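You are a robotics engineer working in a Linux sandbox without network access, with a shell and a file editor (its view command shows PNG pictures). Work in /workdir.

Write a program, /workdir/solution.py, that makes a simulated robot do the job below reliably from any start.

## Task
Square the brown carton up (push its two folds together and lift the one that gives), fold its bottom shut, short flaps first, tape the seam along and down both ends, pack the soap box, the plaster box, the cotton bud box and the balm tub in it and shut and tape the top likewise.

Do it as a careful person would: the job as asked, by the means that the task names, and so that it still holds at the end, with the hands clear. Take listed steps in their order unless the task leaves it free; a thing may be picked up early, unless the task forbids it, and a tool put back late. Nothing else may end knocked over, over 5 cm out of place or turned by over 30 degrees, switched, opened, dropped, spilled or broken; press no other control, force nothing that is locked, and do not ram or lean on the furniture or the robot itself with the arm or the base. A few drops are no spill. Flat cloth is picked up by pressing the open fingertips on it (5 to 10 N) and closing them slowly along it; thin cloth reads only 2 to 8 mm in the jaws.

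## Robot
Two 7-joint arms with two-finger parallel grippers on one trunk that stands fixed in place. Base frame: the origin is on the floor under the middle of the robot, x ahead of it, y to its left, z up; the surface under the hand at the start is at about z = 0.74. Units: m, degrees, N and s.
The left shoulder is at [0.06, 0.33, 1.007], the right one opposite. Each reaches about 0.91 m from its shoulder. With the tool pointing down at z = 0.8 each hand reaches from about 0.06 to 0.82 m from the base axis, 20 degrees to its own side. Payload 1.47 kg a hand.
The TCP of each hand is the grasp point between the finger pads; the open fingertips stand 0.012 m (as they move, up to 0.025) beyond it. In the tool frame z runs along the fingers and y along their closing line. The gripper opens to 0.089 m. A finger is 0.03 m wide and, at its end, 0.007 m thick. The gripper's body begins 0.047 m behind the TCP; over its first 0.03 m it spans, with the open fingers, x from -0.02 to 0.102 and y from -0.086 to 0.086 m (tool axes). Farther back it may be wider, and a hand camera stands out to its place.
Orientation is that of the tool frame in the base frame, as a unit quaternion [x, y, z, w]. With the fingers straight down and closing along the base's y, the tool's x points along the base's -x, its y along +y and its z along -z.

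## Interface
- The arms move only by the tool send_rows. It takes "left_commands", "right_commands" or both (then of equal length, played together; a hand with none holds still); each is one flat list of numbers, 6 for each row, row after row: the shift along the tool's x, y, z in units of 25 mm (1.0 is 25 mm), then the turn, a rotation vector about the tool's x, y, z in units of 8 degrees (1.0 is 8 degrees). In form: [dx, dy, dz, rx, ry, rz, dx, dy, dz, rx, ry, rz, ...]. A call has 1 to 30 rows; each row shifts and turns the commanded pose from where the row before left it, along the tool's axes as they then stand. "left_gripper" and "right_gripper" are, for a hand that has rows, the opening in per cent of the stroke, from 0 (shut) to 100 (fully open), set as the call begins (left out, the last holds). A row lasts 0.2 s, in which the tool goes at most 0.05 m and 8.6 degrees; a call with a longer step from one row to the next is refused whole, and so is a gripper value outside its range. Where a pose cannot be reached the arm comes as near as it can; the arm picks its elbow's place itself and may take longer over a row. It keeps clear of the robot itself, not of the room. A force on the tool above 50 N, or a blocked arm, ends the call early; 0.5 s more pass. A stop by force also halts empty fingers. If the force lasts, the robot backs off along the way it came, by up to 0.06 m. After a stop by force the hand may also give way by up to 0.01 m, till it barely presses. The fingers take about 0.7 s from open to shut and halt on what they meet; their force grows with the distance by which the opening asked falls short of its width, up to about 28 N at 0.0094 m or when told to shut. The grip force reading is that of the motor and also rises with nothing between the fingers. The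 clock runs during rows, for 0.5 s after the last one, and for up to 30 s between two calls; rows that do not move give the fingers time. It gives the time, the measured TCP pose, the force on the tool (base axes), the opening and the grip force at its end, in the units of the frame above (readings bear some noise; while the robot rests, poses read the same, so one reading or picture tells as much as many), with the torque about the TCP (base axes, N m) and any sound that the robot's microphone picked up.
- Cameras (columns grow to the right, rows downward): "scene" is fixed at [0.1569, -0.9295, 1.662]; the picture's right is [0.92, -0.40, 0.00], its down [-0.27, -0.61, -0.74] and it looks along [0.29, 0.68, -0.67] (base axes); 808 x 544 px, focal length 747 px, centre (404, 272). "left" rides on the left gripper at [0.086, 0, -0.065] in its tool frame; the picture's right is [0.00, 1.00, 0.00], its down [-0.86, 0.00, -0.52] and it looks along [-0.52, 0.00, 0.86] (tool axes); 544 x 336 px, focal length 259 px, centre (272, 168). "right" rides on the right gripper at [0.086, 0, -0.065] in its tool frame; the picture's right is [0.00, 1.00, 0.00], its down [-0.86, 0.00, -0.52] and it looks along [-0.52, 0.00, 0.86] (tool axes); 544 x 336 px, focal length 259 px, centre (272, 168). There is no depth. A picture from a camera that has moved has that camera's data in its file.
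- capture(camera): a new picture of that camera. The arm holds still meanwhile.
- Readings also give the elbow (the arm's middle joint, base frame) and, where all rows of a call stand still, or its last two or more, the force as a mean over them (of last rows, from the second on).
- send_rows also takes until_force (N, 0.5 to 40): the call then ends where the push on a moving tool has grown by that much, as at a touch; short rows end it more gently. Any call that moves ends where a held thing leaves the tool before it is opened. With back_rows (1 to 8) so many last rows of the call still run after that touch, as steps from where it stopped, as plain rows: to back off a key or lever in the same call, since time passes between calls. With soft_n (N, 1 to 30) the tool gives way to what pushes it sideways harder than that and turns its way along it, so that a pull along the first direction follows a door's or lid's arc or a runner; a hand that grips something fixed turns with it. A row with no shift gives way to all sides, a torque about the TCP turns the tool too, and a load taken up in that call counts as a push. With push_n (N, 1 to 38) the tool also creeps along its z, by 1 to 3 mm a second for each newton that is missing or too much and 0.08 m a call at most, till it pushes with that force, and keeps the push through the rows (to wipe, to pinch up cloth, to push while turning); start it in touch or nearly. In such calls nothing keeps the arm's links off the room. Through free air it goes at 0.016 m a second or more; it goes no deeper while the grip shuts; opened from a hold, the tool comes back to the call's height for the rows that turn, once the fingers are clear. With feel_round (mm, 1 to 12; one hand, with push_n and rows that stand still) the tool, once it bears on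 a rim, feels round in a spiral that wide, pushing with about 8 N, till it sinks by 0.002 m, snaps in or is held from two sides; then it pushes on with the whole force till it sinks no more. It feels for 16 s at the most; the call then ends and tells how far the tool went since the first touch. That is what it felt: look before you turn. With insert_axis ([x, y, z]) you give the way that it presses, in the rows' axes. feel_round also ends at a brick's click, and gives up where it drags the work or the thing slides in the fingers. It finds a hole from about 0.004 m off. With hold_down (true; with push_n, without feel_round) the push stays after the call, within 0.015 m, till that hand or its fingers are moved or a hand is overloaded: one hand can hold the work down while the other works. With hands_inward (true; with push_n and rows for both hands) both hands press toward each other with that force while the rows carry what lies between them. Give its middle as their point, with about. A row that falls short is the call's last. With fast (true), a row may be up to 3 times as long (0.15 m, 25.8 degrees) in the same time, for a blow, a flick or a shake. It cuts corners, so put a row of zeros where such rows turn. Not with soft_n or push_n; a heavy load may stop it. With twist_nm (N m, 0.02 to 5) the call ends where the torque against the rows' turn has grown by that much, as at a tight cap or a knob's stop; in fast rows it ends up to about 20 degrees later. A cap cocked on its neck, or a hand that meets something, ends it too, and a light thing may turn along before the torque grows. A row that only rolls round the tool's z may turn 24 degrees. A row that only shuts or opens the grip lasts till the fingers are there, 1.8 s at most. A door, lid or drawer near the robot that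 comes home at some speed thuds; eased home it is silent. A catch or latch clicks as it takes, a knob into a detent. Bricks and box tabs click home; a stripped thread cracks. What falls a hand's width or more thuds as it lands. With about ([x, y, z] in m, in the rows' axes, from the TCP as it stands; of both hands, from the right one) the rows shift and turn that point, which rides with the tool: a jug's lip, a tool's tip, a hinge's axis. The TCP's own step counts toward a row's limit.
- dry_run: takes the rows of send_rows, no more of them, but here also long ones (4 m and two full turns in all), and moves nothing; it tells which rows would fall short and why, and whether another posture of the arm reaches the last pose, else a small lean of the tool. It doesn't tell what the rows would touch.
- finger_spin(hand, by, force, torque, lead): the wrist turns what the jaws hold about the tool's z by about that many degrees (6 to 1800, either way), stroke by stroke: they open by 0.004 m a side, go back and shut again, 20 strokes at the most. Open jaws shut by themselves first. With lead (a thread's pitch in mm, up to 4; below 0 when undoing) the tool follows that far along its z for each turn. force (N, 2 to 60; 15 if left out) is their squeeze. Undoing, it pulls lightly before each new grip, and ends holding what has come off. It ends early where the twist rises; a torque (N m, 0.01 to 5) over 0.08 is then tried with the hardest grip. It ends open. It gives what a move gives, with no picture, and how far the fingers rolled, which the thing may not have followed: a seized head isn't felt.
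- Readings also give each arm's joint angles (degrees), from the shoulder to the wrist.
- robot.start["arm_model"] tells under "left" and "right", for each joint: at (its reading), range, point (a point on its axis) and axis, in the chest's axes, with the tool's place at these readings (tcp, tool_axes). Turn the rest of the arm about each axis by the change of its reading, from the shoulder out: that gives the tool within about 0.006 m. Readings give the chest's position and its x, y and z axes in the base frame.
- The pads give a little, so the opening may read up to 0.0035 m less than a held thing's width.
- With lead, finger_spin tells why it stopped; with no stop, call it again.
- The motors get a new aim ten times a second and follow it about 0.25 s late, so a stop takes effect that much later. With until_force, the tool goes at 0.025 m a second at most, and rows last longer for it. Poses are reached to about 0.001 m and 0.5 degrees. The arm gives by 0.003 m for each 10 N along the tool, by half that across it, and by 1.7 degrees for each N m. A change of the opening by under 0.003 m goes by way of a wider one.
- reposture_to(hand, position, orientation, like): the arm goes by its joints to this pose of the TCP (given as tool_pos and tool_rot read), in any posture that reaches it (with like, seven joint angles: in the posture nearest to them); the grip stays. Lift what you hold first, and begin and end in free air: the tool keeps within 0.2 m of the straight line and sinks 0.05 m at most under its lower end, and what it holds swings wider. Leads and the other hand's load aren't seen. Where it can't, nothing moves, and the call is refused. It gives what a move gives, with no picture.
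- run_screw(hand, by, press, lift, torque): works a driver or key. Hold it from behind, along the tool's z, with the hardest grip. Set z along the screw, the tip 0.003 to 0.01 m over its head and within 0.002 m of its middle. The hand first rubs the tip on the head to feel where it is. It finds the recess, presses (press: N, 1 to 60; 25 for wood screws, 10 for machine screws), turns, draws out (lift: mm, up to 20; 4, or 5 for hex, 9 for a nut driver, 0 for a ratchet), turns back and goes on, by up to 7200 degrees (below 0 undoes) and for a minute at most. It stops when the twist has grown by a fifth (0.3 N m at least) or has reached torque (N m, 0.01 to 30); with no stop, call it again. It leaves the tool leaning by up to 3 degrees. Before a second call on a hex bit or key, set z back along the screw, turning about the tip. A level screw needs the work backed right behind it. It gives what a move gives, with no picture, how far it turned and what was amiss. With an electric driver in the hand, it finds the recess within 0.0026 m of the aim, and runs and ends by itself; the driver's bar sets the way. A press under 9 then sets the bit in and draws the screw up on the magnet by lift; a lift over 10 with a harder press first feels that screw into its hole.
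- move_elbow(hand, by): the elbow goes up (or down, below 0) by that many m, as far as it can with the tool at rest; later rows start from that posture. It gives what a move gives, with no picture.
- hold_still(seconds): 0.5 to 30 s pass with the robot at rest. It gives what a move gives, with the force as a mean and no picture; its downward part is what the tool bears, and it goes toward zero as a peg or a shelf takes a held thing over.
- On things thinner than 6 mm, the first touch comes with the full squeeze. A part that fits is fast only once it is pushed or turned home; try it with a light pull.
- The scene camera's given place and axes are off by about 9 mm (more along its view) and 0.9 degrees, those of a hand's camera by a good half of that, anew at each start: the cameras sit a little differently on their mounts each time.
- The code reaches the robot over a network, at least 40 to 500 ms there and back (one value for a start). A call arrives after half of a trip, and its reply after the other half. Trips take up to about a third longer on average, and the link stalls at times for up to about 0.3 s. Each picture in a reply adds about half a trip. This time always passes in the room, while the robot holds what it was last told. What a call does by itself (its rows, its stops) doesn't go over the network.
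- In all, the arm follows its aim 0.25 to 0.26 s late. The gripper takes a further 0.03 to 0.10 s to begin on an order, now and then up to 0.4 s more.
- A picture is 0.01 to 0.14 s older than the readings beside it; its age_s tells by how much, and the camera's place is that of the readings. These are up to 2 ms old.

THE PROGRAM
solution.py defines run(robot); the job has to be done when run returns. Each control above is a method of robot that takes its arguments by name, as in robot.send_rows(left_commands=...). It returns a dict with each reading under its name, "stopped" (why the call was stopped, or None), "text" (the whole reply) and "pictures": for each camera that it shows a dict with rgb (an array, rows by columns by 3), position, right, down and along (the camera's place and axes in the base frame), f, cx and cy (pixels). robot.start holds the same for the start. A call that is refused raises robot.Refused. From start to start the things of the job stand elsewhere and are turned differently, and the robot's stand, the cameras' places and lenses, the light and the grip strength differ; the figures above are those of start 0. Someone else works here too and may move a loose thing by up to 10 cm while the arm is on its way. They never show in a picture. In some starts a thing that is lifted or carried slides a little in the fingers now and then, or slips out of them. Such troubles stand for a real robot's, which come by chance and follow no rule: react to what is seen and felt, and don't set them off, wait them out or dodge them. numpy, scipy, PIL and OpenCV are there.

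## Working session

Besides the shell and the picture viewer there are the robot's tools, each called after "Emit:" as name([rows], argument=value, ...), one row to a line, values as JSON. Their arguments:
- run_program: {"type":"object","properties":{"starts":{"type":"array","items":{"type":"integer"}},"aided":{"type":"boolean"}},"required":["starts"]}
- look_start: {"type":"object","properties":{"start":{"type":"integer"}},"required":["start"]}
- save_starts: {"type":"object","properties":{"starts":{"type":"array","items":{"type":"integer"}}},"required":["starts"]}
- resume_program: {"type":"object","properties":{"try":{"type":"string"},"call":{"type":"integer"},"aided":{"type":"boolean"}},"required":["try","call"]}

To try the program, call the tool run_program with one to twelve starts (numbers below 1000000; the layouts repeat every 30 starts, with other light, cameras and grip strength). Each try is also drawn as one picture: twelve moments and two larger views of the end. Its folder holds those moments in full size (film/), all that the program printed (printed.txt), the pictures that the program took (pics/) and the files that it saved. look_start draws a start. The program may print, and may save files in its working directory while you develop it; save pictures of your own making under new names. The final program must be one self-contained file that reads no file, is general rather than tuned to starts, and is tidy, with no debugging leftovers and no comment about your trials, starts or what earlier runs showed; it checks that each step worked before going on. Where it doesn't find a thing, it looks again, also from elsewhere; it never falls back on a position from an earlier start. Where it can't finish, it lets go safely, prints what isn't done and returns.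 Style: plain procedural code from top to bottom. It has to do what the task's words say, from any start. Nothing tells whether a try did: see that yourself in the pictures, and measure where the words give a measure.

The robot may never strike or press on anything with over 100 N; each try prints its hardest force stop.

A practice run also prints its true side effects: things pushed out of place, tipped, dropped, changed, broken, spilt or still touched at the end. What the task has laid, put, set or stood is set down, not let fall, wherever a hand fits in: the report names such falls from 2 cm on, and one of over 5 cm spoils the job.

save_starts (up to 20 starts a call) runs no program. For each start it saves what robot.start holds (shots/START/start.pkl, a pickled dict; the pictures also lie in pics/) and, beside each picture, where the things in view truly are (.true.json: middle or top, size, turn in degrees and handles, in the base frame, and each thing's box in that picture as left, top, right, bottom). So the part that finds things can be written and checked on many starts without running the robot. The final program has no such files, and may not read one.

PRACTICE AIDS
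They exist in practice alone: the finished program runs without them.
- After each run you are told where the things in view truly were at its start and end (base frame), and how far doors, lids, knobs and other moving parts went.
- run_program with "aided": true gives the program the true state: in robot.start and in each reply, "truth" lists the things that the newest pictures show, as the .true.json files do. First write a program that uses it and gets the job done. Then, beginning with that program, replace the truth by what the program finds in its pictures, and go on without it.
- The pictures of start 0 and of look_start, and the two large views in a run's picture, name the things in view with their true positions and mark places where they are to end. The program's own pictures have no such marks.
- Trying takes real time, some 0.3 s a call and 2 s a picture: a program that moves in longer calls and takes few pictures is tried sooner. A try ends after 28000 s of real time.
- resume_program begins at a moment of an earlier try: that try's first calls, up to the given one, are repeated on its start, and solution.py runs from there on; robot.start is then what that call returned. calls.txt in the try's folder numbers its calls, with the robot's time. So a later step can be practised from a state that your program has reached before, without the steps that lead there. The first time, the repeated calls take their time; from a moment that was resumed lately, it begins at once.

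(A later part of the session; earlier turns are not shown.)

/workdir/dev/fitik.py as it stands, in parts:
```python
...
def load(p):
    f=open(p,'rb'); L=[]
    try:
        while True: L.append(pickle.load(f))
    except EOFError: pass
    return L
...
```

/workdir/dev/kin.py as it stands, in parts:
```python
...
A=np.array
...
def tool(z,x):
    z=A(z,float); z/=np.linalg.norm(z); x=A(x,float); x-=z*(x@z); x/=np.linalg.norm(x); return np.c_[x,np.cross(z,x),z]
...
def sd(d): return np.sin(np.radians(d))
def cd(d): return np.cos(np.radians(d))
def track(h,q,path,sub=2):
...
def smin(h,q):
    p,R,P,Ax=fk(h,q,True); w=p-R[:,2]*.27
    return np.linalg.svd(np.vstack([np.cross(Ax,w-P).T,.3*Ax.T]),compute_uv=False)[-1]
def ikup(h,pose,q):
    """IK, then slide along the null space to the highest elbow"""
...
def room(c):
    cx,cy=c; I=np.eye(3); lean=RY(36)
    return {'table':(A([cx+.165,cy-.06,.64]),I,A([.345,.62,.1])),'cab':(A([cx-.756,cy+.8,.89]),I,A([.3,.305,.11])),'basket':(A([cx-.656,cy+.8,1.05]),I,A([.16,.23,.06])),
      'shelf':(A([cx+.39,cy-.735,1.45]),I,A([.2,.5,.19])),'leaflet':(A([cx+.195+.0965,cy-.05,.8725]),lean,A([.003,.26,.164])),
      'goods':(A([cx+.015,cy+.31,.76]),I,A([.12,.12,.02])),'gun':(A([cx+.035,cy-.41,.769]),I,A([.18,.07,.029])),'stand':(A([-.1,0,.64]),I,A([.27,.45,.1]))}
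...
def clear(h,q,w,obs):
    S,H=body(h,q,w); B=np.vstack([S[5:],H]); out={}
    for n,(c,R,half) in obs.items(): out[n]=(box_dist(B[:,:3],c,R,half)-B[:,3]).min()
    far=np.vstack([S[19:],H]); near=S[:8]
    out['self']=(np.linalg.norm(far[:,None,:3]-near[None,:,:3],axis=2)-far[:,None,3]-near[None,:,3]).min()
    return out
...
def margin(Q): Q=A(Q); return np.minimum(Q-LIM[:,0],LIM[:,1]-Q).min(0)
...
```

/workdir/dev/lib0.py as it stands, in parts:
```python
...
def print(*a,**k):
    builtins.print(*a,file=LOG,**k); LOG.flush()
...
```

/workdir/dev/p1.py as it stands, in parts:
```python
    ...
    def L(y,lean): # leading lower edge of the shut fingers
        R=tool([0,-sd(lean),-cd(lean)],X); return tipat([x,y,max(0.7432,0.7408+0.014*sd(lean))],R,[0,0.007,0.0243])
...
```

```bash
cd /workdir; cat dev/p1.py; cat dev/e7.py
```

```text
def square():
    c=A(T('brown carton')['centre']); x=c[0]; yl=c[1]+0.11; yh=c[1]-0.11; yr=yh-0.15
    w=0.030; zr=0.748
    def L(y,lean): # leading lower edge of the shut fingers
        R=tool([0,-sd(lean),-cd(lean)],X); return tipat([x,y,max(0.7432,0.7408+0.014*sd(lean))],R,[0,0.007,0.0243])
    def Rr(y,z,lean): # pad edge of the outer finger
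        R=tool([0,sd(lean),-cd(lean)],X); return tipat([x,y,z],R,[0,w/2,0.0248])
    up=lambda p,h:(p[0]+[0,0,h],p[1])
    swing('right',up(Rr(yr-0.015,zr,20),0.15)); swing('left',up(L(yl+0.012,10),0.15))
    go(left=up(L(yl+0.012,10),0.03),right=up(Rr(yr-0.015,zr,20),0.03),lg=0,rg=w/0.089*100,n=5)
    go(left=L(yl+0.012,10),right=Rr(yr-0.015,zr,20),v=0.005); pr('down'); fm(); qq()
    go(left=L(yl-0.018,10),right=Rr(yr+0.015,zr,20),n=10); pr('in')
    p,R=meas('left'); yA=(p+R@[0,0.007,0.0243])[1]; p,R=meas('right'); yC=(p+R@[0,w/2,0.0248])[1]; print('folds',yA,yC,yl,yr)
    def at(t,pre,dz):
        sh=0.04*min(t-2,88)/88
        return L(yA-sh-pre,10+15*np.clip((t-20)/50,0,1)),Rr(yC-sh+0.15*(1-cd(t))+pre*cd(t),zr+0.15*(sd(t)-sd(2))-dz,20)
    th0=2
    for th1 in (8,15,30,45,60,70,80):
        P=[at(t,np.interp(t,[0,10,30,80],[0.018,0.018,0.006,0.002]),np.interp(t,[0,20,60,80],[0,0,0.005,0.007])) for t in np.linspace(th0,th1,6)[1:]]
        play(left=[p[0] for p in P],right=[p[1] for p in P]); pr('th%d'%th1); th0=th1
    snap('right'); snap('scene')
    S['sq']=(x,yA,yC,w,at)

def overbend():
    x,yA,yC,w,at=S['sq']
    yB=yC-0.04+0.15
    def top(t,dz,lean=0):
        R=tool([0,sd(lean),-cd(lean)],X); return tipat([x,yB-0.15*cd(t),0.7465+0.15*sd(t)-dz],R,[0,w/2,0.0248])
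    go(left=(S['left'][0]+[0,0.002,0],None),right=top(86,0.010,10),n=6); pr('press')
    go(left=(S['left'][0]+[0,0.003,0],None),right=top(92,0.007,2),n=6); pr('press')
    go(left=(S['left'][0]+[0,0.012,0.004],None),n=3); pr('left off')
    go(left=(S['left'][0]+[0,0.12,0.16],None)); pr('left away')
    def dz(t): return np.interp(t,[85,110,125],[0.005,0.003,0.001])
    def arc(a,b):
        play(right=[top(t,dz(t)) for t in np.linspace(a,b,int(abs(a-b)/3)+2)[1:]]); pr('arc %d'%b,'r')
        assert abs(ang()-b)<25
    arc(92,135); hold(22); pr('held'); arc(135,105)
    go(right=top(100,-0.02),n=4); pr('off'); hold(3); pr('rest')
    go(right=(S['right'][0]+[0,-0.1,0.1],None)); snap('scene'); pb('done')
def turn1():
    c,u,w,a=box()
    e=unit(u*[1,1,0]); C=c.copy()
    def sp(C,d,half,e=e): return dict(left=sidepose(C,e,d,1,half),right=sidepose(C,e,d,-1,half))
    P=sp(C+[0,0,0.12],-Z,0.113+0.04)
    go(left=S['left'],right=S['right'],lg=70,rg=70)
    swing('left',P['left'],75,55,-145); qq(); swing('right',P['right'],75,55,-145); qq(); snap('scene'); pb('swung')
    go(**sp(C,-Z,0.113+0.03),v=0.02); pb('beside')
    go(**sp(C,-Z,0.113-0.002),v=0.005); pb('touch')
    go(**sp(C,-Z,0.113-0.006),v=0.005); pb('press'); fm('left'); fm('right')
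    C1=C+[0,0,0.08]
    go(**sp(C1,-Z,0.107),v=0.015); pb('lift'); snap('scene')
    for t0,t1 in ((0,45),(45,90)):
        Q=[sp(C1,RY(t)@-Z,0.107) for t in np.linspace(t0,t1,10)[1:]]
        play(left=[q['left'] for q in Q],right=[q['right'] for q in Q]); pb('turn'); qq()
    snap('scene'); pb()
    C2=A([C1[0]-0.02,C1[1],0.8665])
    go(**sp(C2+[0,0,0.006],-X,0.107),v=0.01); go(**sp(C2,-X,0.107),v=0.003); pb('set')
    go(**sp(C2,-X,0.15),v=0.008); pb('free')
    go(**sp(C2+[0,0,0.2],-X,0.19),v=0.04,lg=0,rg=0); pb('up')
def both(f,*a,**k): return dict(left=f(1,*a,**k),right=f(-1,*a,**k))
def arc2(f,a,b,step=6):
    Q=[both(f,t) for t in np.linspace(a,b,int(abs(a-b)/step)+2)[1:]]
    play(left=[q['left'] for q in Q],right=[q['right'] for q in Q]); pb('arc %d'%b)
def flaps():
    c,u,w,a=box(); u=unit(u*[1,1,0]); v=np.cross(u,Z)
    def fl(s,t,r=0.055,out=0.0,up=0):
        n=-s*u; lean=15
        R=tool(sd(lean)*n-cd(lean)*Z,-n)
        P=c+s*u*0.1115+Z*0.047+r*(sd(t)*n+cd(t)*Z)+(0.0015+out)*(-cd(t)*n+sd(t)*Z)+Z*up
        return tipat(P,R,[-0.015*np.clip((105-t)/15,-1,1),0,0.0243])
    P=both(fl,0,out=0.02,up=0.08); swing('left',P['left'],20,60,90); swing('right',P['right'],20,60,90); qq()
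    go(**both(fl,0,out=0.02)); snap('scene'); snap('left'); pb('ready')
    go(**both(fl,0),v=0.01)
    arc2(fl,0,90); arc2(fl,90,135); arc2(fl,135,142); hold(30); pb('held'); arc2(fl,142,60); hold(2); pb('rest')
    go(**both(fl,30,up=0.06),v=0.02); snap('left')
    c,u,w,a=box(); u=unit(u*[1,1,0]); v=np.cross(u,Z)
    def lf(s,t,r=0.058,out=0.0,up=0):
        n=-s*v; lean=28
        R=tool(-s*sd(lean)*u-cd(lean)*Z,s*u)
        P=c+s*v*0.0765+Z*0.051+r*(sd(t)*n+cd(t)*Z)+(0.0015+out)*(-cd(t)*n+sd(t)*Z)+Z*up+u*(0.052+s*0.018)
        return P-n*0.007-R@[0.015,0,0.0243],R
    go(**both(lf,0,out=0.02,up=0.05)); go(**both(lf,0,out=0.02),v=0.02); pb('ready'); qq()
    go(**both(lf,0),v=0.01)
    arc2(lf,0,30); arc2(lf,30,60); arc2(lf,60,94)
def holdpose(c,u,s,dz,lean=35,w=0.04):
    R=tool(-sd(lean)*u-cd(lean)*Z,u); return tipat(c+u*s+Z*(0.0525+dz),R,[0.015,0,tipz(w)])
GRIP=[A([-0.062,-0.019,0.004]),FAR]
def gs(tag=''):
    g=T('red tape gun'); p,R=meas('right'); G=R@GRIP[1].T; r=S['last']
    print('#%d'%CALL,tag,'roller',f3(p+G@(ROLLER-GRIP[0]),1000),'F',r['right_contact_force'],'M',r['right_moment'],'g',r['right_gripper_force'],'FL',f3(F('left')),'slip',f3(G.T@(A(g['centre'])-p)+GRIP[0],1000) if g else '',cs()[:28],(r['stopped'] or '')[:60],r['text'].split(']]')[-1].strip()[:100])
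def joints(h,q1,v=0.03,w=6,**kw):
    q0=A(S['last'][h+'_joint angles']); a=S[h]; path=[]
    for k in np.linspace(0,1,9)[1:]:
        b=fk(h,q0+(A(q1)-q0)*k)[:2]; path+=interp(a,b,steps(a,b,v,w)); a=b
    play(**{h:path},**kw)
def pick():
    snap('scene'); g=T('red tape gun'); G=RZ(g['yaw']); gc=A(g['centre']); S['gun0']=(gc,G)
    p=gc+G@GRIP[0]; R=G@GRIP[1]
    swing('right',(p+[0,0,0.15],R)); go(right=(p+[0,0,0.05],R),rg=60,n=5); go(right=(p,R),v=0.008); gs('at')
    go(right=(p,R),n=5,rg=19); gs('shut')
    P=[(p+G@[0.19*(1-cd(a)),0,0.19*sd(a)],R) for a in np.linspace(0,45,21)[1:]]
    play(right=P[:10]); gs('lift'); pr('','r'); play(right=P[10:]); gs('lift'); pr('','r')
    go(right=(P[-1][0]+[0,0,0.03],R),v=0.005); gs('lift'); pr('','r')
    go(right=S['right'],n=4,rg=0); go(right=(p+[0,0,0.33],R),v=0.03); snap('right'); pr('lift','r'); gs()
    g=T('red tape gun'); tau=g['tilt']; p,R=meas('right'); GRIP[1]=tool([sd(tau),0,-cd(tau)],[1,0,1]); G=R@GRIP[1].T; GRIP[0]=G.T@(p-g['centre']); print('grip',tau,GRIP[0])
def hold_flaps():
    c,u,w,a=box(); u=unit(u*[1,1,0])
    go(left=holdpose(c,u,0.07,0.002),lg=45,n=8); go(left=holdpose(c,u,0.07,-0.010),n=3); pb('left holds')
    go(right=(S['right'][0]+[0,0,0.02],None),v=0.005); pb('right off')
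    go(right=(S['right'][0]+[0,-0.15,0.12],None)); pb('right away'); snap('left')
def run(robot):
    init(robot)
    square(); overbend(); turn1(); flaps(); hold_flaps()
    pick()
    snap('scene'); c,u,w,a=box(); u=unit(u*[1,1,0]); top=c+Z*0.0525
    gp=lambda s,h,b:gunpose(top+u*s+Z*h,u,b,GRIP)
    q,e=ik('right',gp(-0.18,0.0,88),[17,-30,-10,146,-39,21,-145]); print(q,e)
    joints('right',q); qq(); gs()
    go(right=gp(-0.135,-0.05,88),v=0.02); hold(1); gs('near'); qq(); snap('scene'); snap('right')
    for s in (-0.125,-0.12,-0.115,-0.11,-0.105):
        go(right=gp(s,-0.05,88),v=0.003); gs('s%.3f'%s)
        if S['last']['right_contact_force'][1]<-4: break
    snap('scene')
    for h in (-0.035,-0.02,-0.005):
        go(right=gp(s,h,88),v=0.005); gs('h%.3f'%h)
    snap('scene')
    for s,h in ((-0.117,0.002),(-0.113,0.008),(-0.10,0.008),(-0.08,0.008),(-0.05,0.008),(-0.02,0.008)):
        go(right=gp(s,h,88),v=0.005); gs('s%.3f h%.3f'%(s,h)); pr('','l')
    snap('scene')
    go(left=(S['left'][0]+[0,0.0,0.02],None),v=0.004); pb('left off')
    go(left=campose(top+u*-0.05,[0,-1,-0.7],0.28,X),v=0.03); snap('left'); pb(); qq()
    go(left=(A([0.55,0.40,1.10]),None),lg=100)
    go(right=gp(-0.02,0.012,70),v=0.004,w=3); gs()
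    for k in range(1,12):
        go(right=gp(-0.02+0.01*k,0.011+0.0007*k,70),v=0.003); hold(1.5); gs('s%.3f'%(-0.02+0.01*k))
    go(right=gp(0.09,0.03,70),v=0.004); gs('lift'); snap('scene')
    for b in (90,105,115,125,130,135,140):
        go(right=gp(0.09,0.03,b),v=0.006,w=3); gs('b%d'%b)
    snap('scene')
```

```bash
cd /workdir; cat dev/proxy.py; ls runs | tail -3; tail -32 runs/038*/log.txt | cut -c1-220; ls runs/038*; cat runs/038*/printed.txt | tail
```

```text
# ---- practice-only wrapper: records replies, replays them when resuming ----
import pickle as _pk, builtins as _bi, traceback as _tb
class _Proxy:
    def __init__(s,robot,src,n):
        s.r=robot; s.Refused=robot.Refused; s.n=n; s.i=0; s.f=open('rec.pkl','wb'); s.old=[]
        if src:
            with open(src,'rb') as f:
                try:
                    while True: s.old.append(_pk.load(f))
                except EOFError: pass
            s.start=s.old.pop(0)
        else: s.start=robot.start
        _pk.dump(s.start,s.f); s.warned=0
    def __getattr__(s,name):
        def call(**kw):
            s.i+=1; globals()['CALL']=s.i
            if s.i<=s.n:
                nm,k,rep=s.old[s.i-1]
                same=nm==name and k.keys()==kw.keys() and all((np.shape(k[a])==np.shape(kw[a]) and np.allclose(k[a],kw[a],atol=0.04)) if not isinstance(k[a],str) else k[a]==kw[a] for a in k)
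                if not same and s.warned<3: s.warned+=1; _bi.print('REPLAY MISMATCH at call',s.i,nm,name)
                kw=k; name_=nm
            else:
                name_=name
                try: rep=getattr(s.r,name)(**kw)
                except s.Refused as e: rep=('refused',str(e))
            _pk.dump((name_,kw,rep),s.f); s.f.flush()
            if isinstance(rep,tuple): raise s.Refused(rep[1])
            return rep
        return call
_run=run
def run(robot):
    try: _run(_Proxy(robot,_SRC,_N))
    except Exception: _bi.print(_tb.format_exc()[-900:])
036_start5
037_start5
038_start5
   (#100 : rip )
#100 s-0.020 h0.008 roller 555,-84,933 F [-0.3, -0.6, 5.7] M [0.06, 0.06, 0.01] g 27.1 FL 0,2,12 slip 3,0,-3 C[0.477,-0.07,0.866] y-88 t9  heard: rip
#100  t=233 L[559,6,946] e[2,2,9] F[0,2,12] C[0.477,-0.07,0.866] y-88 t90 G[0.558,-0.131,1.073] y-94 t90 bb:90 fb:90 ft:2 lb:90 rb:90 W89.4 
#102 left off t=235 L[557,4,956] e[-0,0,-1] F[-0,0,-0] R[559,-112,1150] e[-1,2,6] F[-1,-1,5] C[0.477,-0.07,0.866] y-88 t90 G[0.559,-0.13,1.073] y-87 t90 bb:90 bt:-1 fb:90 ft:2 lb:90 rb:90 W89.4 
      box 555,-67,866 u [-0.02  1.    0.  ] w [1.   0.01 0.  ] a [ 0.  0. -1.]
#104  t=237 L[556,9,1056] e[1,2,2] F[0,0,0] R[558,-112,1150] e[-1,2,6] F[0,-1,5] C[0.478,-0.07,0.866] y-88 t90 G[0.558,-0.13,1.073] y-81 t90 bb:90 bt:-1 fb:90 ft:2 lb:90 rb:90 W89.4 
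      box 555,-67,866 u [-0.03  1.    0.  ] w [1.   0.02 0.  ] a [ 0.  0. -1.]
      qL [19.6, 13.2, 6.5, 91.0, 21.9, 66.6, 108.8] qR [11.3, -15.4, 15.9, 121.0, -29.2, 34.9, -135.1]
#106  roller 554,-85,933 F [0.2, 0.6, 3.2] M [0.03, -0.04, 0.0] g 27.2 FL -0,0,0 slip 2,0,-3 C[0.478,-0.07,0.866] y-88 t9  
#108 s-0.010 roller 554,-79,933 F [-0.6, -0.5, 3.6] M [-0.29, -0.09, 0.01] g 27.4 FL -0,-0,-1 slip 2,1,-3 C[0.478,-0.07,0.866] y-88 t9  
#110 s0.000 roller 555,-68,933 F [0.2, -0.2, 3.6] M [-0.24, -0.06, -0.04] g 27.1 FL -1,-0,-0 slip 2,0,-3 C[0.478,-0.07,0.866] y-88 t9  
   (#111 : rip )
#112 s0.010 roller 554,-56,933 F [-0.4, -0.8, 2.0] M [-0.19, -0.03, -0.02] g 27.1 FL 1,0,-1 slip 3,1,-4 C[0.478,-0.07,0.866] y-88 t9  
#114 s0.020 roller 554,-47,933 F [-0.1, -1.8, 0.6] M [-0.09, -0.01, 0.0] g 27.3 FL 0,0,0 slip 2,1,-3 C[0.478,-0.07,0.866] y-88 t9  heard: rip
#116 s0.030 roller 553,-36,933 F [0.0, 0.1, -2.2] M [0.2, 0.0, 0.0] g 27.3 FL 0,1,-0 slip 3,0,-3 C[0.478,-0.07,0.866] y-88 t9  
#118 s0.040 roller 553,-27,935 F [0.2, 0.1, -4.6] M [0.25, -0.01, 0.0] g 27.5 FL -0,0,-0 slip 3,1,-3 C[0.478,-0.07,0.866] y-88 t9  
#120 s0.050 roller 552,-17,934 F [0.3, -0.2, -4.6] M [0.21, 0.01, -0.03] g 27.4 FL 0,0,-1 slip 2,0,-3 C[0.478,-0.07,0.866] y-88 t9  
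#122 s0.060 roller 553,-7,935 F [0.3, 0.5, -3.7] M [0.21, -0.01, -0.02] g 27.0 FL 0,-0,-0 slip 2,0,-3 C[0.478,-0.07,0.866] y-88 t9  
#124 s0.070 roller 553,3,935 F [-0.5, 0.9, -4.3] M [0.22, -0.01, 0.03] g 26.7 FL -1,-0,0 slip 3,1,-3 C[0.478,-0.07,0.866] y-88 t9  
#126 s0.080 roller 552,13,936 F [0.3, 0.3, -3.2] M [0.18, -0.02, 0.03] g 27.4 FL -0,-2,-0 slip 2,0,-3 C[0.478,-0.07,0.866] y-88 t9  
#128 s0.090 roller 552,23,937 F [-0.8, 0.0, -4.3] M [0.25, 0.0, -0.01] g 26.8 FL -0,-0,1 slip 2,1,-3 C[0.478,-0.07,0.866] y-88 t9  
#129 lift roller 551,23,947 F [0.6, -0.1, -3.4] M [0.23, 0.01, -0.01] g 27.1 FL 0,0,1 slip 3,0,-3 C[0.478,-0.07,0.866] y-88 t9  
#131 b90 roller 551,23,947 F [0.9, 0.6, -4.5] M [0.08, 0.01, -0.01] g 26.4 FL -0,0,0 slip 3,1,-3 C[0.478,-0.07,0.866] y-88 t9  
#132 b105 roller 551,23,947 F [-0.6, 1.1, -4.5] M [-0.02, -0.03, -0.03] g 27.3 FL 1,-1,-0 slip 3,1,-3 C[0.478,-0.07,0.866] y-88 t9  
   (#133 : snap
stopped in row 7 (right hand): the held thing left th )
   (stop: stopped in row 7 (right hand): the held thing left the tool; the commanded pose is now the measured one )
#134 b115 roller 553,22,949 F [0.6, -0.3, -0.8] M [0.03, 0.03, -0.03] g 22.5 FL 0,0,1 slip 72,71,36 C[0.479,-0.07,0.866] y-88 t9  
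#135 b125 roller 554,23,949 F [0.6, 0.9, -0.2] M [-0.04, -0.01, -0.02] g 22.7 FL 1,-0,0 slip 52,58,38 C[0.479,-0.07,0.866] y-88 t9  
#136 b130 roller 554,21,948 F [0.2, 0.2, 0.5] M [-0.04, -0.01, -0.02] g 23.2 FL -0,-0,0 slip 44,48,37 C[0.479,-0.07,0.866] y-88 t9  
#137 b135 roller 553,23,948 F [-0.5, 0.8, 0.3] M [-0.01, 0.0, 0.02] g 22.3 FL -1,-0,-0 slip 34,40,36 C[0.479,-0.07,0.866] y-88 t9  
#138 b140 roller 554,23,950 F [0.4, -0.3, -0.2] M [-0.02, 0.02, -0.03] g 23.0 FL -0,0,1 slip 27,32,37 C[0.479,-0.07,0.866] y-88 t9  
calls.txt
film
film.png
log.txt
pics
printed.txt
rec.pkl
solution.py
```

```bash
cd /workdir; cat dev/kin.py; cat tmp/s5.py
```

```text
import numpy as np, pickle, cv2
from scipy.spatial.transform import Rotation as Rot
from PIL import Image
np.set_printoptions(precision=3, suppress=True, linewidth=170)
A=np.array
_d=pickle.load(open('/workdir/shots/0/start.pkl','rb')); AM=_d['arm_model']; CH=A([0,0,1.007])
def rotm(ax,a):
    x,y,z=ax; K=A([[0,-z,y],[z,0,-x],[-y,x,0]]); return np.eye(3)+np.sin(a)*K+(1-np.cos(a))*K@K
def fk(h,q,full=False):
    m=AM[h]; R=np.eye(3); t=np.zeros(3); P=[];Ax=[];Fr=[]
    for i in range(7):
        ax=A(m['axis'][i]); ax=ax/np.linalg.norm(ax); p=A(m['point'][i])+CH
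        P.append(R@p+t); Ax.append(R@ax)
        Ri=rotm(ax,np.radians(q[i]-m['at'][i])); t=t+R@(p-Ri@p); R=R@Ri; Fr.append((R,t))
    tcp=R@(A(m['tcp'])+CH)+t; Rt=R@A(m['tool_axes']).T
    return (tcp,Rt,A(P),A(Ax)) if full else (tcp,Rt)
LIM=A(AM['left']['range'])
def ik(h,pose,q,it=60,null=0.0,qn=None):
    q=A(q,float)
    for k in range(it):
        p,R,P,Ax=fk(h,q,True)
        e=np.r_[pose[0]-p,0.3*Rot.from_matrix(pose[1]@R.T).as_rotvec()]
        if np.linalg.norm(e)<2e-4 and (k>8 or not null): break
        J=np.vstack([np.cross(Ax,p-P).T,0.3*Ax.T])
        Jp=J.T@np.linalg.inv(J@J.T+1e-4*np.eye(6)); dq=Jp@e
        if null and k<8:
            mid=LIM.mean(1) if qn is None else qn; u=(q-mid)/(LIM[:,1]-LIM[:,0])*2
            dq+=(np.eye(7)-Jp@J)@(-null*u**3)
        dq*=min(1,0.3/np.abs(dq).max()); q=np.clip(q+np.degrees(dq),LIM[:,0]+3,LIM[:,1]-3)
    return q,np.linalg.norm(e)
def sols(h,pose,n=30,seed=0):
    rs=np.random.RandomState(seed); out=[]
    for i in range(n):
        q0=A([rs.uniform(-30,60),rs.uniform(-30,50),rs.uniform(-40,40),rs.uniform(50,140),rs.uniform(-170,170),rs.uniform(-60,150),rs.uniform(-170,170)])
        q,e=ik(h,pose,q0,100,0.3)
        if e<1e-3: out.append(q)
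    return out
def box_pts(lo,hi,s=0.012):
    g=[np.linspace(a,b,max(2,int(np.ceil((b-a)/s))+1)) for a,b in zip(lo,hi)]
    X=np.stack(np.meshgrid(*g,indexing='ij'),-1).reshape(-1,3)
    return X[((X==A(lo))|(X==A(hi))).any(1)]
def tipz(w): return float(np.interp(w,[0,.0127,.036,.0623,.089],[.0243,.0251,.0246,.0208,.0123]))
def hand_boxes(w):
    t=tipz(w); B=[]
    for s in (-1,1):
        a,b=sorted((s*w/2,s*(w/2+.007))); B.append(('tip',[-.015,a,t-.045],[.015,b,t]))
        a,b=sorted((s*w/2,s*(w/2+.0125))); B.append(('finger',[-.009,a,t-.052],[.009,b,t-.012]))
        a,b=sorted((s*(w/2+.002),s*(w/2+.03))); B.append(('knuckle',[-.008,a,-.047-w*.1],[.008,b,t-.054]))
        k=.052+w/.089*.034; a,b=sorted((s*.03,s*k)); B.append(('knuckle',[-.007,a,-.047-w*.4],[.007,b,-.042-w*.12]))
    B+=[('body',[-.025,-.051,-.08],[.025,.051,-.047]),('body',[-.033,-.051,-.125],[.033,.051,-.08]),('body',[-.038,-.045,-.18],[.038,.045,-.125]),
        ('box',[-.06,-.018,-.127],[-.03,.018,-.086]),('cam',[.077,-.014,-.104],[.114,.014,-.068]),('cam',[.035,-.006,-.135],[.08,.006,-.098])]
    return B
def hand_pts(pose,w):
    B=hand_boxes(w); P=[box_pts(lo,hi) for _,lo,hi in B]
    return np.vstack(P)@pose[1].T+pose[0], sum([[b[0]]*len(p) for b,p in zip(B,P)],[])
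def arm_spheres(h,q):
    p,R,P,Ax=fk(h,q,True); S=[]
    def seg(a,b,r0,r1,n=5):
        for t in np.linspace(0,1,n): S.append(np.r_[a+(b-a)*t,r0+(r1-r0)*t])
    seg(P[0]-[0,0,.25],P[0],.063,.065); seg(P[0],P[2],.068,.058); seg(P[2],P[3],.06,.065,2)
    d=Ax[4]*np.sign(Ax[4]@(P[4]-P[3])); k=P[4]-d*0.3425
    seg(P[3],k+d*.09,.062,.055,4); seg(k+d*.09,P[4],.052,.052,7)
    w=P[6]-R[:,2]*0.097; seg(P[4],w,.052,.045,3); seg(w,P[6],.045,.04,4)
    return A(S)
def box_dist(X,c,R,half):
    L=np.abs((X-c)@R)-half; return np.linalg.norm(np.maximum(L,0),axis=1)+np.minimum(L.max(1),0)
# ---- drawing: items are ('box',c,R,half,colour) or ('sph',c,r,colour)
def hand_items(pose,w,col=(200,200,210)):
    return [('box',pose[0]+pose[1]@((A(lo)+hi)/2),pose[1],(A(hi)-lo)/2,col if n=='body' else (60,60,60)) for n,lo,hi in hand_boxes(w)]
def arm_items(h,q,w):
    col=(200,210,240) if h=='left' else (240,210,200)
    return [('sph',s[:3],s[3],col) for s in arm_spheres(h,q)]+hand_items(fk(h,q),w,col)
def gun_items(c,R):
    it=[('box',c+R@[-.094,-.019,0],R,A([.06,.01,.015]),(200,40,40))]
    for (x,y,r,col) in ((.0345,.008,.0545,(200,130,40)),(.1415,-.0505,.012,(30,30,30))):
        for a in (0,30,60):
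            it.append(('box',c+R@[x,y,0],R@rotm([0,0,1],np.radians(a)),A([r*.966,r*.26,.026]),col)); it.append(('box',c+R@[x,y,0],R@rotm([0,0,1],np.radians(a+90)),A([r*.966,r*.26,.026]),col))
    it.append(('box',c+R@[.126,-.029,0],R@rotm([0,0,1],.8),A([.006,.001,.026]),(250,250,250))); return it
def render(items,view,up,centre,span,W=520):
    v=A(view,float); v/=np.linalg.norm(v); r=np.cross(v,up); r/=np.linalg.norm(r); d=np.cross(v,r); M=np.c_[r,d,v]; k=W/span
    Z=np.full((W,W),9.); I=np.full((W,W,3),255,np.uint8); U,V=np.meshgrid((np.arange(W)-W/2)/k,(np.arange(W)-W/2)/k)
    for it in items:
        c=(it[1]-centre)@M; rad=it[2] if it[0]=='sph' else np.linalg.norm(it[3])
        sl=(slice(max(0,int((c[1]-rad)*k+W/2)),max(0,int((c[1]+rad)*k+W/2)+1)),slice(max(0,int((c[0]-rad)*k+W/2)),max(0,int((c[0]+rad)*k+W/2)+1)))
        u=U[sl]-c[0]; w=V[sl]-c[1]
        if u.size==0: continue
        if it[0]=='sph':
            s=rad**2-u*u-w*w; hit=s>0; z=-np.sqrt(np.maximum(s,0)); sh=.5+.5*(-z/rad)
        else:
            Rb=M.T@it[2]; o=u[...,None]*Rb[0]+w[...,None]*Rb[1]; dr=Rb[2]+1e-9
            t1=(-it[3]-o)/dr; t2=(it[3]-o)/dr; tn=np.minimum(t1,t2); z=tn.max(-1); hit=z<np.maximum(t1,t2).min(-1)
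            sh=(.55+.45*np.abs(A([.3,.5,.81])@Rb))[tn.argmax(-1)]
        z=z+c[2]; m=hit&(z<Z[sl]); Z[sl][m]=z[m]; I[sl][m]=(sh[m][:,None]*A(it[-1])).astype(np.uint8)
    return I
def views(items,centre,span=0.9,W=420):
    return np.hstack([render(items,v,u,A(centre),span,W) for v,u in (([0,0,-1],[1,0,0]),([-1,0,-.02],[0,0,1]),([0,1,-.02],[0,0,1]),([-1,.5,-.7],[0,0,1]))])
def tool(z,x):
    z=A(z,float); z/=np.linalg.norm(z); x=A(x,float); x-=z*(x@z); x/=np.linalg.norm(x); return np.c_[x,np.cross(z,x),z]
def RZ(d): return rotm([0,0,1],np.radians(d))
def RY(d): return rotm([0,1,0],np.radians(d))
def RX(d): return rotm([1,0,0],np.radians(d))
DOWN=np.diag([-1.,1,-1])
def sd(d): return np.sin(np.radians(d))
def cd(d): return np.cos(np.radians(d))
def track(h,q,path,sub=2):
    q=A(q,float); out=[]; p0,R0=fk(h,q)
    for p1,R1 in path:
        rv=Rot.from_matrix(R0.T@R1).as_rotvec(); n=int(max(sub,np.linalg.norm(p1-p0)/.02,np.linalg.norm(rv)/.07))
        for k in range(1,n+1):
            p=p0+(p1-p0)*k/n; R=R0@Rot.from_rotvec(rv*k/n).as_matrix()
            for it in range(2):
                pp,RR,P,Ax=fk(h,q,True); e=np.r_[p-pp,Rot.from_matrix(R@RR.T).as_rotvec()]
                J=np.vstack([np.cross(Ax,pp-P).T,Ax.T]); q=q+np.degrees(J.T@np.linalg.solve(J@J.T+1e-4*np.eye(6),e))
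        p0,R0=p1,R1; out.append(q)
    return out
def elbow(h,q): return fk(h,q,True)[2][3]
def smin(h,q):
    p,R,P,Ax=fk(h,q,True); w=p-R[:,2]*.27
    return np.linalg.svd(np.vstack([np.cross(Ax,w-P).T,.3*Ax.T]),compute_uv=False)[-1]
def ikup(h,pose,q):
    """IK, then slide along the null space to the highest elbow"""
    q,e=ik(h,pose,q,100)
    if e>1e-3: return q,e
    for k in range(60):
        p,R,P,Ax=fk(h,q,True); J=np.vstack([np.cross(Ax,p-P).T,Ax.T]); n=np.linalg.svd(J)[2][-1]
        cost=lambda q:-elbow(h,q)[2]+.02*(((q-LIM.mean(1))/(LIM[:,1]-LIM[:,0])*2)**8).sum()
        g=cost(q+n)-cost(q-n)
        if abs(g)<2e-5: break
        q,e=ik(h,pose,q-n*np.clip(g*4000,-6,6),20)
    return q,e
def sidepose(C,e,d,s,half,w=0.0623,a=24):
    n=-s*e; R=tool(cd(a)*n+sd(a)*d,-d)
    return C+s*e*half-R@[0.015,0,tipz(w)],R
X,Y,Z=np.eye(3)
def room(c):
    cx,cy=c; I=np.eye(3); lean=RY(36)
    return {'table':(A([cx+.165,cy-.06,.64]),I,A([.345,.62,.1])),'cab':(A([cx-.756,cy+.8,.89]),I,A([.3,.305,.11])),'basket':(A([cx-.656,cy+.8,1.05]),I,A([.16,.23,.06])),
      'shelf':(A([cx+.39,cy-.735,1.45]),I,A([.2,.5,.19])),'leaflet':(A([cx+.195+.0965,cy-.05,.8725]),lean,A([.003,.26,.164])),
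      'goods':(A([cx+.015,cy+.31,.76]),I,A([.12,.12,.02])),'gun':(A([cx+.035,cy-.41,.769]),I,A([.18,.07,.029])),'stand':(A([-.1,0,.64]),I,A([.27,.45,.1]))}
def hand_sph(pose,w):
    t=tipz(w); L=[]
    for s in (-1,1):
        L+=[(x,s*(w/2+.003),z,.006) for x in (-.01,.01) for z in (t-.005,t-.025)]+[(0,s*(w/2+.015),t-.06,.014),(0,s*(.04+w*.38),-.047-w*.2,.012),(0,s*.028,-.07,.026),(0,s*.022,-.105,.033)]
    L+=[(0,0,-.15,.043),(-.042,0,-.106,.022),(.095,0,-.086,.023),(.055,0,-.115,.015)]
    L=A(L); return np.c_[L[:,:3]@pose[1].T+pose[0],L[:,3]]
def body(h,q,w):
    S=arm_spheres(h,q); return S,hand_sph(fk(h,q),w)
def clear(h,q,w,obs):
    S,H=body(h,q,w); B=np.vstack([S[5:],H]); out={}
    for n,(c,R,half) in obs.items(): out[n]=(box_dist(B[:,:3],c,R,half)-B[:,3]).min()
    far=np.vstack([S[19:],H]); near=S[:8]
    out['self']=(np.linalg.norm(far[:,None,:3]-near[None,:,:3],axis=2)-far[:,None,3]-near[None,:,3]).min()
    return out
def between(qL,qR,wL,wR):
    a=np.vstack(body('left',qL,wL)); b=np.vstack(body('right',qR,wR))
    return (np.linalg.norm(a[:,None,:3]-b[None,:,:3],axis=2)-a[:,None,3]-b[None,:,3]).min()
def margin(Q): Q=A(Q); return np.minimum(Q-LIM[:,0],LIM[:,1]-Q).min(0)
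def branches(h,pose):
    out=[]
    for q5,q6 in ((0,70),(80,70),(-80,70),(-80,-60),(0,-50)):
        for q7 in (-120,0,120):
            q,e=ik(h,pose,[15,20,0,120,q5,q6,q7],40)
            if e>1e-3 or any(np.abs(q-o)[4:].max()<70 for o in out): continue
            q,e=ikup(h,pose,q)
            if e>1e-3 or any(np.abs(q-o)[3:].max()<20 for o in out) or abs(q[2])>100: continue
            out.append(q)
    return out
import sys; sys.path.insert(0,'/workdir/dev')
from kin import *
ROLLER=A([0.1415,-0.0505,0])
def gunframe(C,t,beta):
    gx=-(cd(beta)*t+sd(beta)*Z); gy=-sd(beta)*t+cd(beta)*Z; G=np.c_[gx,gy,np.cross(gx,gy)]; return C-G@ROLLER,G
def tape(c,t,top,b):
    e=.125; return [(c-(e+.02)*t+Z*(top-.045),85),(c-e*t+Z*(top+.012),85),(c+Z*(top+.012),(85+b)/2),(c+e*t+Z*(top+.012),b),(c+(e+.04*(b>60))*t+Z*(top-.05),b)]
h='right'; ag=43; gx=-.062
for b in (80,45):
 for camx in (1,-1):
  for psi in (-180,-135,-90,-45,0,45):
   gp=A([gx,-.019,.003]); gR=tool([sd(ag),0,-cd(ag)],[camx*cd(ag),0,camx*sd(ag)])
   t=A([-cd(psi),-sd(psi),0])
   print('beta',b,'camx',camx,'psi',psi,t.round(1))
   for cx,x,y in ((.371,.44,-.12),(.571,.53,-.12)):
    obs=room((cx,-.005)); obs.pop('gun')
    for top in (.918,.847):
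        fr=[gunframe(C,t,bb) for C,bb in tape(A([x,y,0]),t,top,b)]; path=[(o+G@gp,G@gR) for o,G in fr]
        best=None
        for q in branches(h,path[0]):
          Q=track(h,q,path); m=margin(Q); cl=[clear(h,x,.022,obs) for x in Q]
          k=min(((c[n],n) for c in cl for n in c)); sm=min(smin(h,x) for x in Q)
          if m.min()>0 and sm>.03 and (best is None or m.min()>best[0]): best=(m.min(),'  ',x,top,*[Q[i].round().astype(int) for i in (0,4)],elbow(h,Q[4]).round(2),'J%d %.0f %s %.3f s%.2f'%(m.argmin()+1,m.min(),k[1],k[0],sm))
        if best: print(*best[1:])
```

View /workdir/start0/pics/000_scene.png

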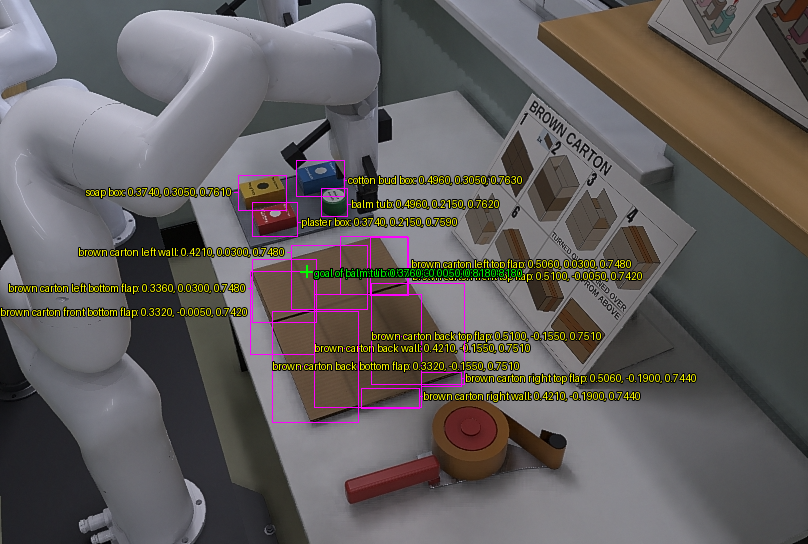

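```bash
cd /workdir; ls runs/038*/pics runs/038*/film; tail -8 runs/038*/calls.txt | cut -c1-200; python - <<'E'
import pickle
f=open('/workdir/runs/038_start5/rec.pkl','rb'); L=[]
try:
    while True: L.append(pickle.load(f))
except EOFError: pass
for i in (132,133,134):
    print(i,L[i][0],L[i][2]['text'][:1500]); print([t for t in L[i][2].get('truth',[]) if 'gun' in t['name']])
E
ls pics | head -30
```

```text
runs/038_start5/film:
00_237s.png
01_250s.png
02_250s.png
03_264s.png
04_279s.png
05_279s.png
06_288s.png
07_288s.png
08_304s.png
09_306s.png
10_306s.png
11_306s.png

runs/038_start5/pics:
142_left.json
142_left.png
171_scene.json
171_scene.png
181_scene.json
181_scene.png
132 294.7 s send_rows
133 297.6 s send_rows
134 298.5 s send_rows
135 300.7 s send_rows
136 302.3 s send_rows
137 303.8 s send_rows
138 305.4 s send_rows
139 305.7 s capture
132 send_rows time_s: 294.7
left_tool_pos: [0.5509, 0.4009, 1.0986]
left_tool_rot: [0.693, 0.691, -0.148, 0.145]
left_contact_force: [0.8, -1.4, -0.5]
left_moment: [0.01, -0.03, 0.03]
left_width: 0.0888
left_gripper_force: 0.0
left_joint angles: [-7.4, 9.2, -13.5, 86.0, 24.4, 93.9, 68.8]
left_elbow: [0.153, 0.3502, 1.2868]
right_tool_pos: [0.5562, -0.065, 1.1469]
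right_tool_rot: [0.043, 0.913, 0.123, 0.387]
right_contact_force: [-0.6, 1.1, -4.5]
right_moment: [-0.02, -0.03, -0.03]
right_width: 0.0219
right_gripper_force: 27.3
right_joint angles: [9.0, -14.2, 19.4, 123.0, -15.4, 24.5, -133.4]
right_elbow: [0.0347, -0.3146, 1.3036]
right joints allow a turn about the tool's z of: [360.0, -50.0]
chest position: [0.0001, 0.0, 1.007]
chest axes: [[1.0, 0.0, -0.0001], [0.0, 1.0, 0.0], [0.0001, 0.0, 1.0]]
[{'name': 'red tape gun', 'centre': [0.555, -0.062, 1.067], 'size': [0.307, 0.125, 0.058], 'yaw': 92.0, 'tilt': 90, 'foot_top_z': [0.903, 1.232], 'handles': [[0.556, -0.069, 1.162]]}]
133 send_rows time_s: 297.6
left_tool_pos: [0.5508, 0.4008, 1.0987]
left_tool_rot: [0.693, 0.691, -0.148, 0.145]
left_contact_force: [-0.2, 0.7, -0.2]
left_moment: [0.01, 0.03, -0.03]
left_width: 0.0888
left_gripper_force: 0.0
left_joint angles: [-7.4, 9.2, -13.5, 86.0, 24.4, 93.9, 68.8]
left_elbow: [0.153, 0.3502, 1.2868]
right_tool_pos: [0.5582, -0.099, 1.1281]
right_tool_rot: [0.078, 0.899, 0.204, 0.379]
right_contact_force: [0.4, 0.4, -0.3]
right_moment: [-0.02, 0.0, 0.02]
right_width: 0.0
right_gripper_force: 22.5
right_joint angles: [17.6, -16.6, 7.2, 132.1, 1.7, 13.4, -146.2]
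right_elbow: [0.0268, -0.336, 1.3048]
right joints allow a turn about the tool's z of: [360.0, -80.0]
chest position: [-0.0, 0.0, 1.007]
chest axes: [[1.0, 0.0, 0.0], [0.0, 1.0, 0.0], [0.0, 0.0, 1.0]]
heard: snap
stopped in row 7 (right hand): the held thing left the tool; the commanded pose is now the measured one
[{'name': 'red tape gun', 'centre': [0.526, -0.076, 0.972], 'size': [0.307, 0.125, 0.058], 'yaw': 75.0, 'tilt': 90, 'foot_top_z': [0.872, 1.073], 'handles': [[0.501, -0.168, 0.965]]}]
134 send_rows time_s: 298.5
left_tool_pos: [0.5508, 0.4008, 1.0987]
left_tool_rot: [0.693, 0.691, -0.148, 0.145]
left_contact_force: [0.1, 0.4, 0.6]
left_moment: [0.01, -0.04, -0.02]
left_width: 0.0888
left_gripper_force: 0.0
left_joint angles: [-7.4, 9.2, -13.5, 86.0, 24.4, 93.9, 68.8]
left_elbow: [0.153, 0.3502, 1.2868]
right_tool_pos: [0.5588, -0.1001, 1.1305]
right_tool_rot: [0.078, 0.899, 0.204, 0.379]
right_contact_force: [0.6, -0.3, -0.8]
right_moment: [0.03, 0.03, -0.03]
right_width: 0.0
right_gripper_force: 22.5
right_joint angles: [17.8, -16.7, 6.8, 131.8, 1.9, 13.7, -146.5]
right_elbow: [0.0268, -0.336, 1.3048]
right joints allow a turn about the tool's z of: [360.0, -80.0]
chest position: [-0.0, 0.0, 1.007]
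chest axes: [[1.0, 0.0, 0.0], [0.0, 1.0, 0.0], [0.0, 0.0, 1.0]]
[{'name': 'red tape gun', 'centre': [0.519, -0.118, 0.96], 'size': [0.307, 0.125, 0.058], 'yaw': 81.0, 'tilt': 90, 'foot_top_z': [0.822, 1.098], 'handles': [[0.505, -0.204, 0.922]]}]
```

```bash
cd /workdir
cat > tmp/s6.py <<'E'
import sys; sys.path.insert(0,'/workdir/dev')
from kin import *
ROLLER=A([0.1415,-0.0505,0])
def gunframe(C,t,beta):
    gx=-(cd(beta)*t+sd(beta)*Z); gy=-sd(beta)*t+cd(beta)*Z; G=np.c_[gx,gy,np.cross(gx,gy)]; return C-G@ROLLER,G
def tape(c,t,top):
    e=.125; return [(c-(e+.02)*t+Z*(top-.045),86),(c-e*t+Z*(top-.0),84),(c-.11*t+Z*(top+.012),80),(c-.04*t+Z*(top+.012),70),(c+.11*t+Z*(top+.012),38),(c+e*t+Z*(top-.05),38),(c+(e+.02)*t+Z*(top-.05),60)]
h='right'; t=-Y
if __name__=='__main__':
  for tau in (90,105,120):
   for camx in (1,-1):
    gp=A([-.115,-.019,0]); gR=tool([sd(tau),0,-cd(tau)],[camx*cd(tau),0,camx*sd(tau)])
    for c0,x,y in ((.371,.42,-.08),(.371,.42,-.16),(.571,.51,-.08),(.571,.51,-.16)):
      obs=room((c0,-.005)); obs.pop('gun')
      for top in (.918,):
        fr=[gunframe(C,t,bb) for C,bb in tape(A([x,y,0]),t,top)]; path=[(o+G@gp,G@gR) for o,G in fr]
        q,e=ikup(h,path[0],[15,15,0,120,0,70,0 if camx>0 else -150])
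        Q=track(h,q,path); m=margin(Q); cl=[clear(h,v,.022,obs) for v in Q]
        k=min(((c[n],n) for c in cl for n in c)); sm=min(smin(h,v) for v in Q)
        print(tau,camx,x,y,top,'e%.3f'%e,*[Q[i].round().astype(int) for i in (0,2,5)],'J%d %.0f %s %.3f s%.2f'%(m.argmin()+1,m.min(),k[1],k[0],sm))
E
python tmp/s6.py
```

```text
90 1 0.42 -0.08 0.918 e0.000 [42 13  7 74  1 90 48] [36  3  4 79  7 92 41] [ 21  -8 -54 118  36  97 -37] J4 63 shelf 0.069 s0.10
90 1 0.42 -0.16 0.918 e0.000 [27  1 14 90  3 87 41] [22 -7  8 89 10 92 32] [  2   8 -49 104  40 111 -49] J6 62 shelf 0.033 s0.11
90 1 0.51 -0.08 0.918 e0.000 [ 40  33   2  45   2 100  42] [32 22  3 54  7 99 36] [ -4  11 -29 101  47 102 -38] J4 40 shelf 0.152 s0.03
90 1 0.51 -0.16 0.918 e0.000 [32 17  3 69  2 92 35] [25 10  1 69  9 96 28] [-14  21 -31  87  48 112 -43] J6 61 shelf 0.136 s0.09
90 -1 0.42 -0.08 0.918 e0.000 [  39   13   11   74    0   90 -131] [  33    3    8   79    7   92 -139] [  16   -7  -49  118   37   98 -217] J7 -42 shelf 0.095 s0.10
90 -1 0.42 -0.16 0.918 e0.000 [  27    1   14   90    3   87 -139] [  22   -7    8   89   10   92 -148] [   2    8  -49  104   40  111 -229] J7 -54 shelf 0.080 s0.11
90 -1 0.51 -0.08 0.918 e0.000 [  38   33    6   45    0  100 -137] [  29   22    7   54    6   99 -143] [  -8   11  -25  101   47  101 -217] J7 -42 shelf 0.196 s0.03
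90 -1 0.51 -0.16 0.918 e0.000 [  26   17   11   69    0   92 -143] [  19   10    9   69    7   96 -151] [ -19   20  -23   88   46  110 -222] J7 -47 shelf 0.189 s0.09
105 1 0.42 -0.08 0.918 e0.000 [ 32   4  22  90 -11  75  56] [27 -8 17 94 -1 75 45] [ 27 -32 -55 133  29  73 -26] J4 48 shelf 0.071 s0.13
105 1 0.42 -0.16 0.918 e0.000 [ 33  -9  12 104  -6  72  47] [ 31 -18   5 104   1  75  37] [ 41 -34 -75 122  20  80 -26] J4 56 shelf 0.053 s0.12
105 1 0.51 -0.08 0.918 e0.000 [43 17  3 73 -9 77 47] [37  7  2 78 -2 77 40] [ 22  -3 -53 117  50  83 -38] J4 63 shelf 0.168 s0.10
105 1 0.51 -0.16 0.918 e0.000 [27  5 13 89 -8 72 41] [22 -3  8 90  1 75 31] [  0  10 -44 105  53  97 -46] J4 70 shelf 0.160 s0.12
105 -1 0.42 -0.08 0.918 e0.000 [  32    4   22   90  -11   75 -124] [  27   -8   17   94   -1   75 -135] [  27  -32  -55  133   29   73 -205] J7 -30 shelf 0.118 s0.13
105 -1 0.42 -0.16 0.918 e0.000 [  38   -9    7  104   -7   72 -133] [  36  -17    1  104   -1   75 -142] [  43  -40  -75  122   15   78 -201] J7 -26 shelf 0.108 s0.14
105 -1 0.51 -0.08 0.918 e0.000 [  40   17    7   73  -10   77 -132] [  34    7    5   78   -2   77 -140] [  17   -2  -48  117   51   84 -218] J7 -43 self 0.188 s0.10
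105 -1 0.51 -0.16 0.918 e0.000 [  27    5   12   89   -8   72 -139] [  22   -3    8   90    1   75 -149] [   0   10  -45  105   54   97 -226] J7 -51 stand 0.199 s0.12
120 1 0.42 -0.08 0.918 e0.000 [ 27  -4  29 102 -24  62  65] [ 25 -16  22 108 -11  61  53] [ 31 -58 -57 148  11  50  -9] J4 33 shelf 0.090 s0.14
120 1 0.42 -0.16 0.918 e0.000 [ 44 -16   6 116 -22  59  59] [ 44 -26  -1 117 -16  61  50] [ 41 -72 -69 136 -11  60   2] J4 42 shelf 0.081 s0.17
120 1 0.51 -0.08 0.918 e0.000 [ 37   8  13  90 -25  61  59] [ 32  -3  10  96 -14  59  49] [ 44 -34 -63 134  34  48 -25] J4 47 self 0.151 s0.12
120 1 0.51 -0.16 0.918 e0.000 [ 24  -4  18 105 -19  55  50] [ 21 -13  11 106  -7  56  38] [ 43 -18 -77 122  45  67 -39] J4 54 self 0.168 s0.07
120 -1 0.42 -0.08 0.918 e0.000 [  30   -3   27  102  -24   62 -115] [  28  -16   19  107  -12   61 -127] [  32  -60  -58  148    8   50 -187] J7 -12 self 0.117 s0.14
120 -1 0.42 -0.16 0.918 e0.000 [  47  -16    3  116  -23   59 -121] [  47  -26   -3  117  -17   61 -129] [  42  -75  -69  136  -14   60 -176] J7 -1 shelf 0.137 s0.17
120 -1 0.51 -0.08 0.918 e0.000 [  36    8   14   90  -25   61 -121] [  31   -3   11   96  -14   59 -131] [  42  -33  -63  134   35   49 -206] J7 -31 self 0.152 s0.12
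120 -1 0.51 -0.16 0.918 e0.000 [  26   -4   15  105  -19   55 -130] [  24  -13    9  106   -8   56 -142] [  46  -23  -77  123   40   63 -216] J7 -41 self 0.168 s0.08
```

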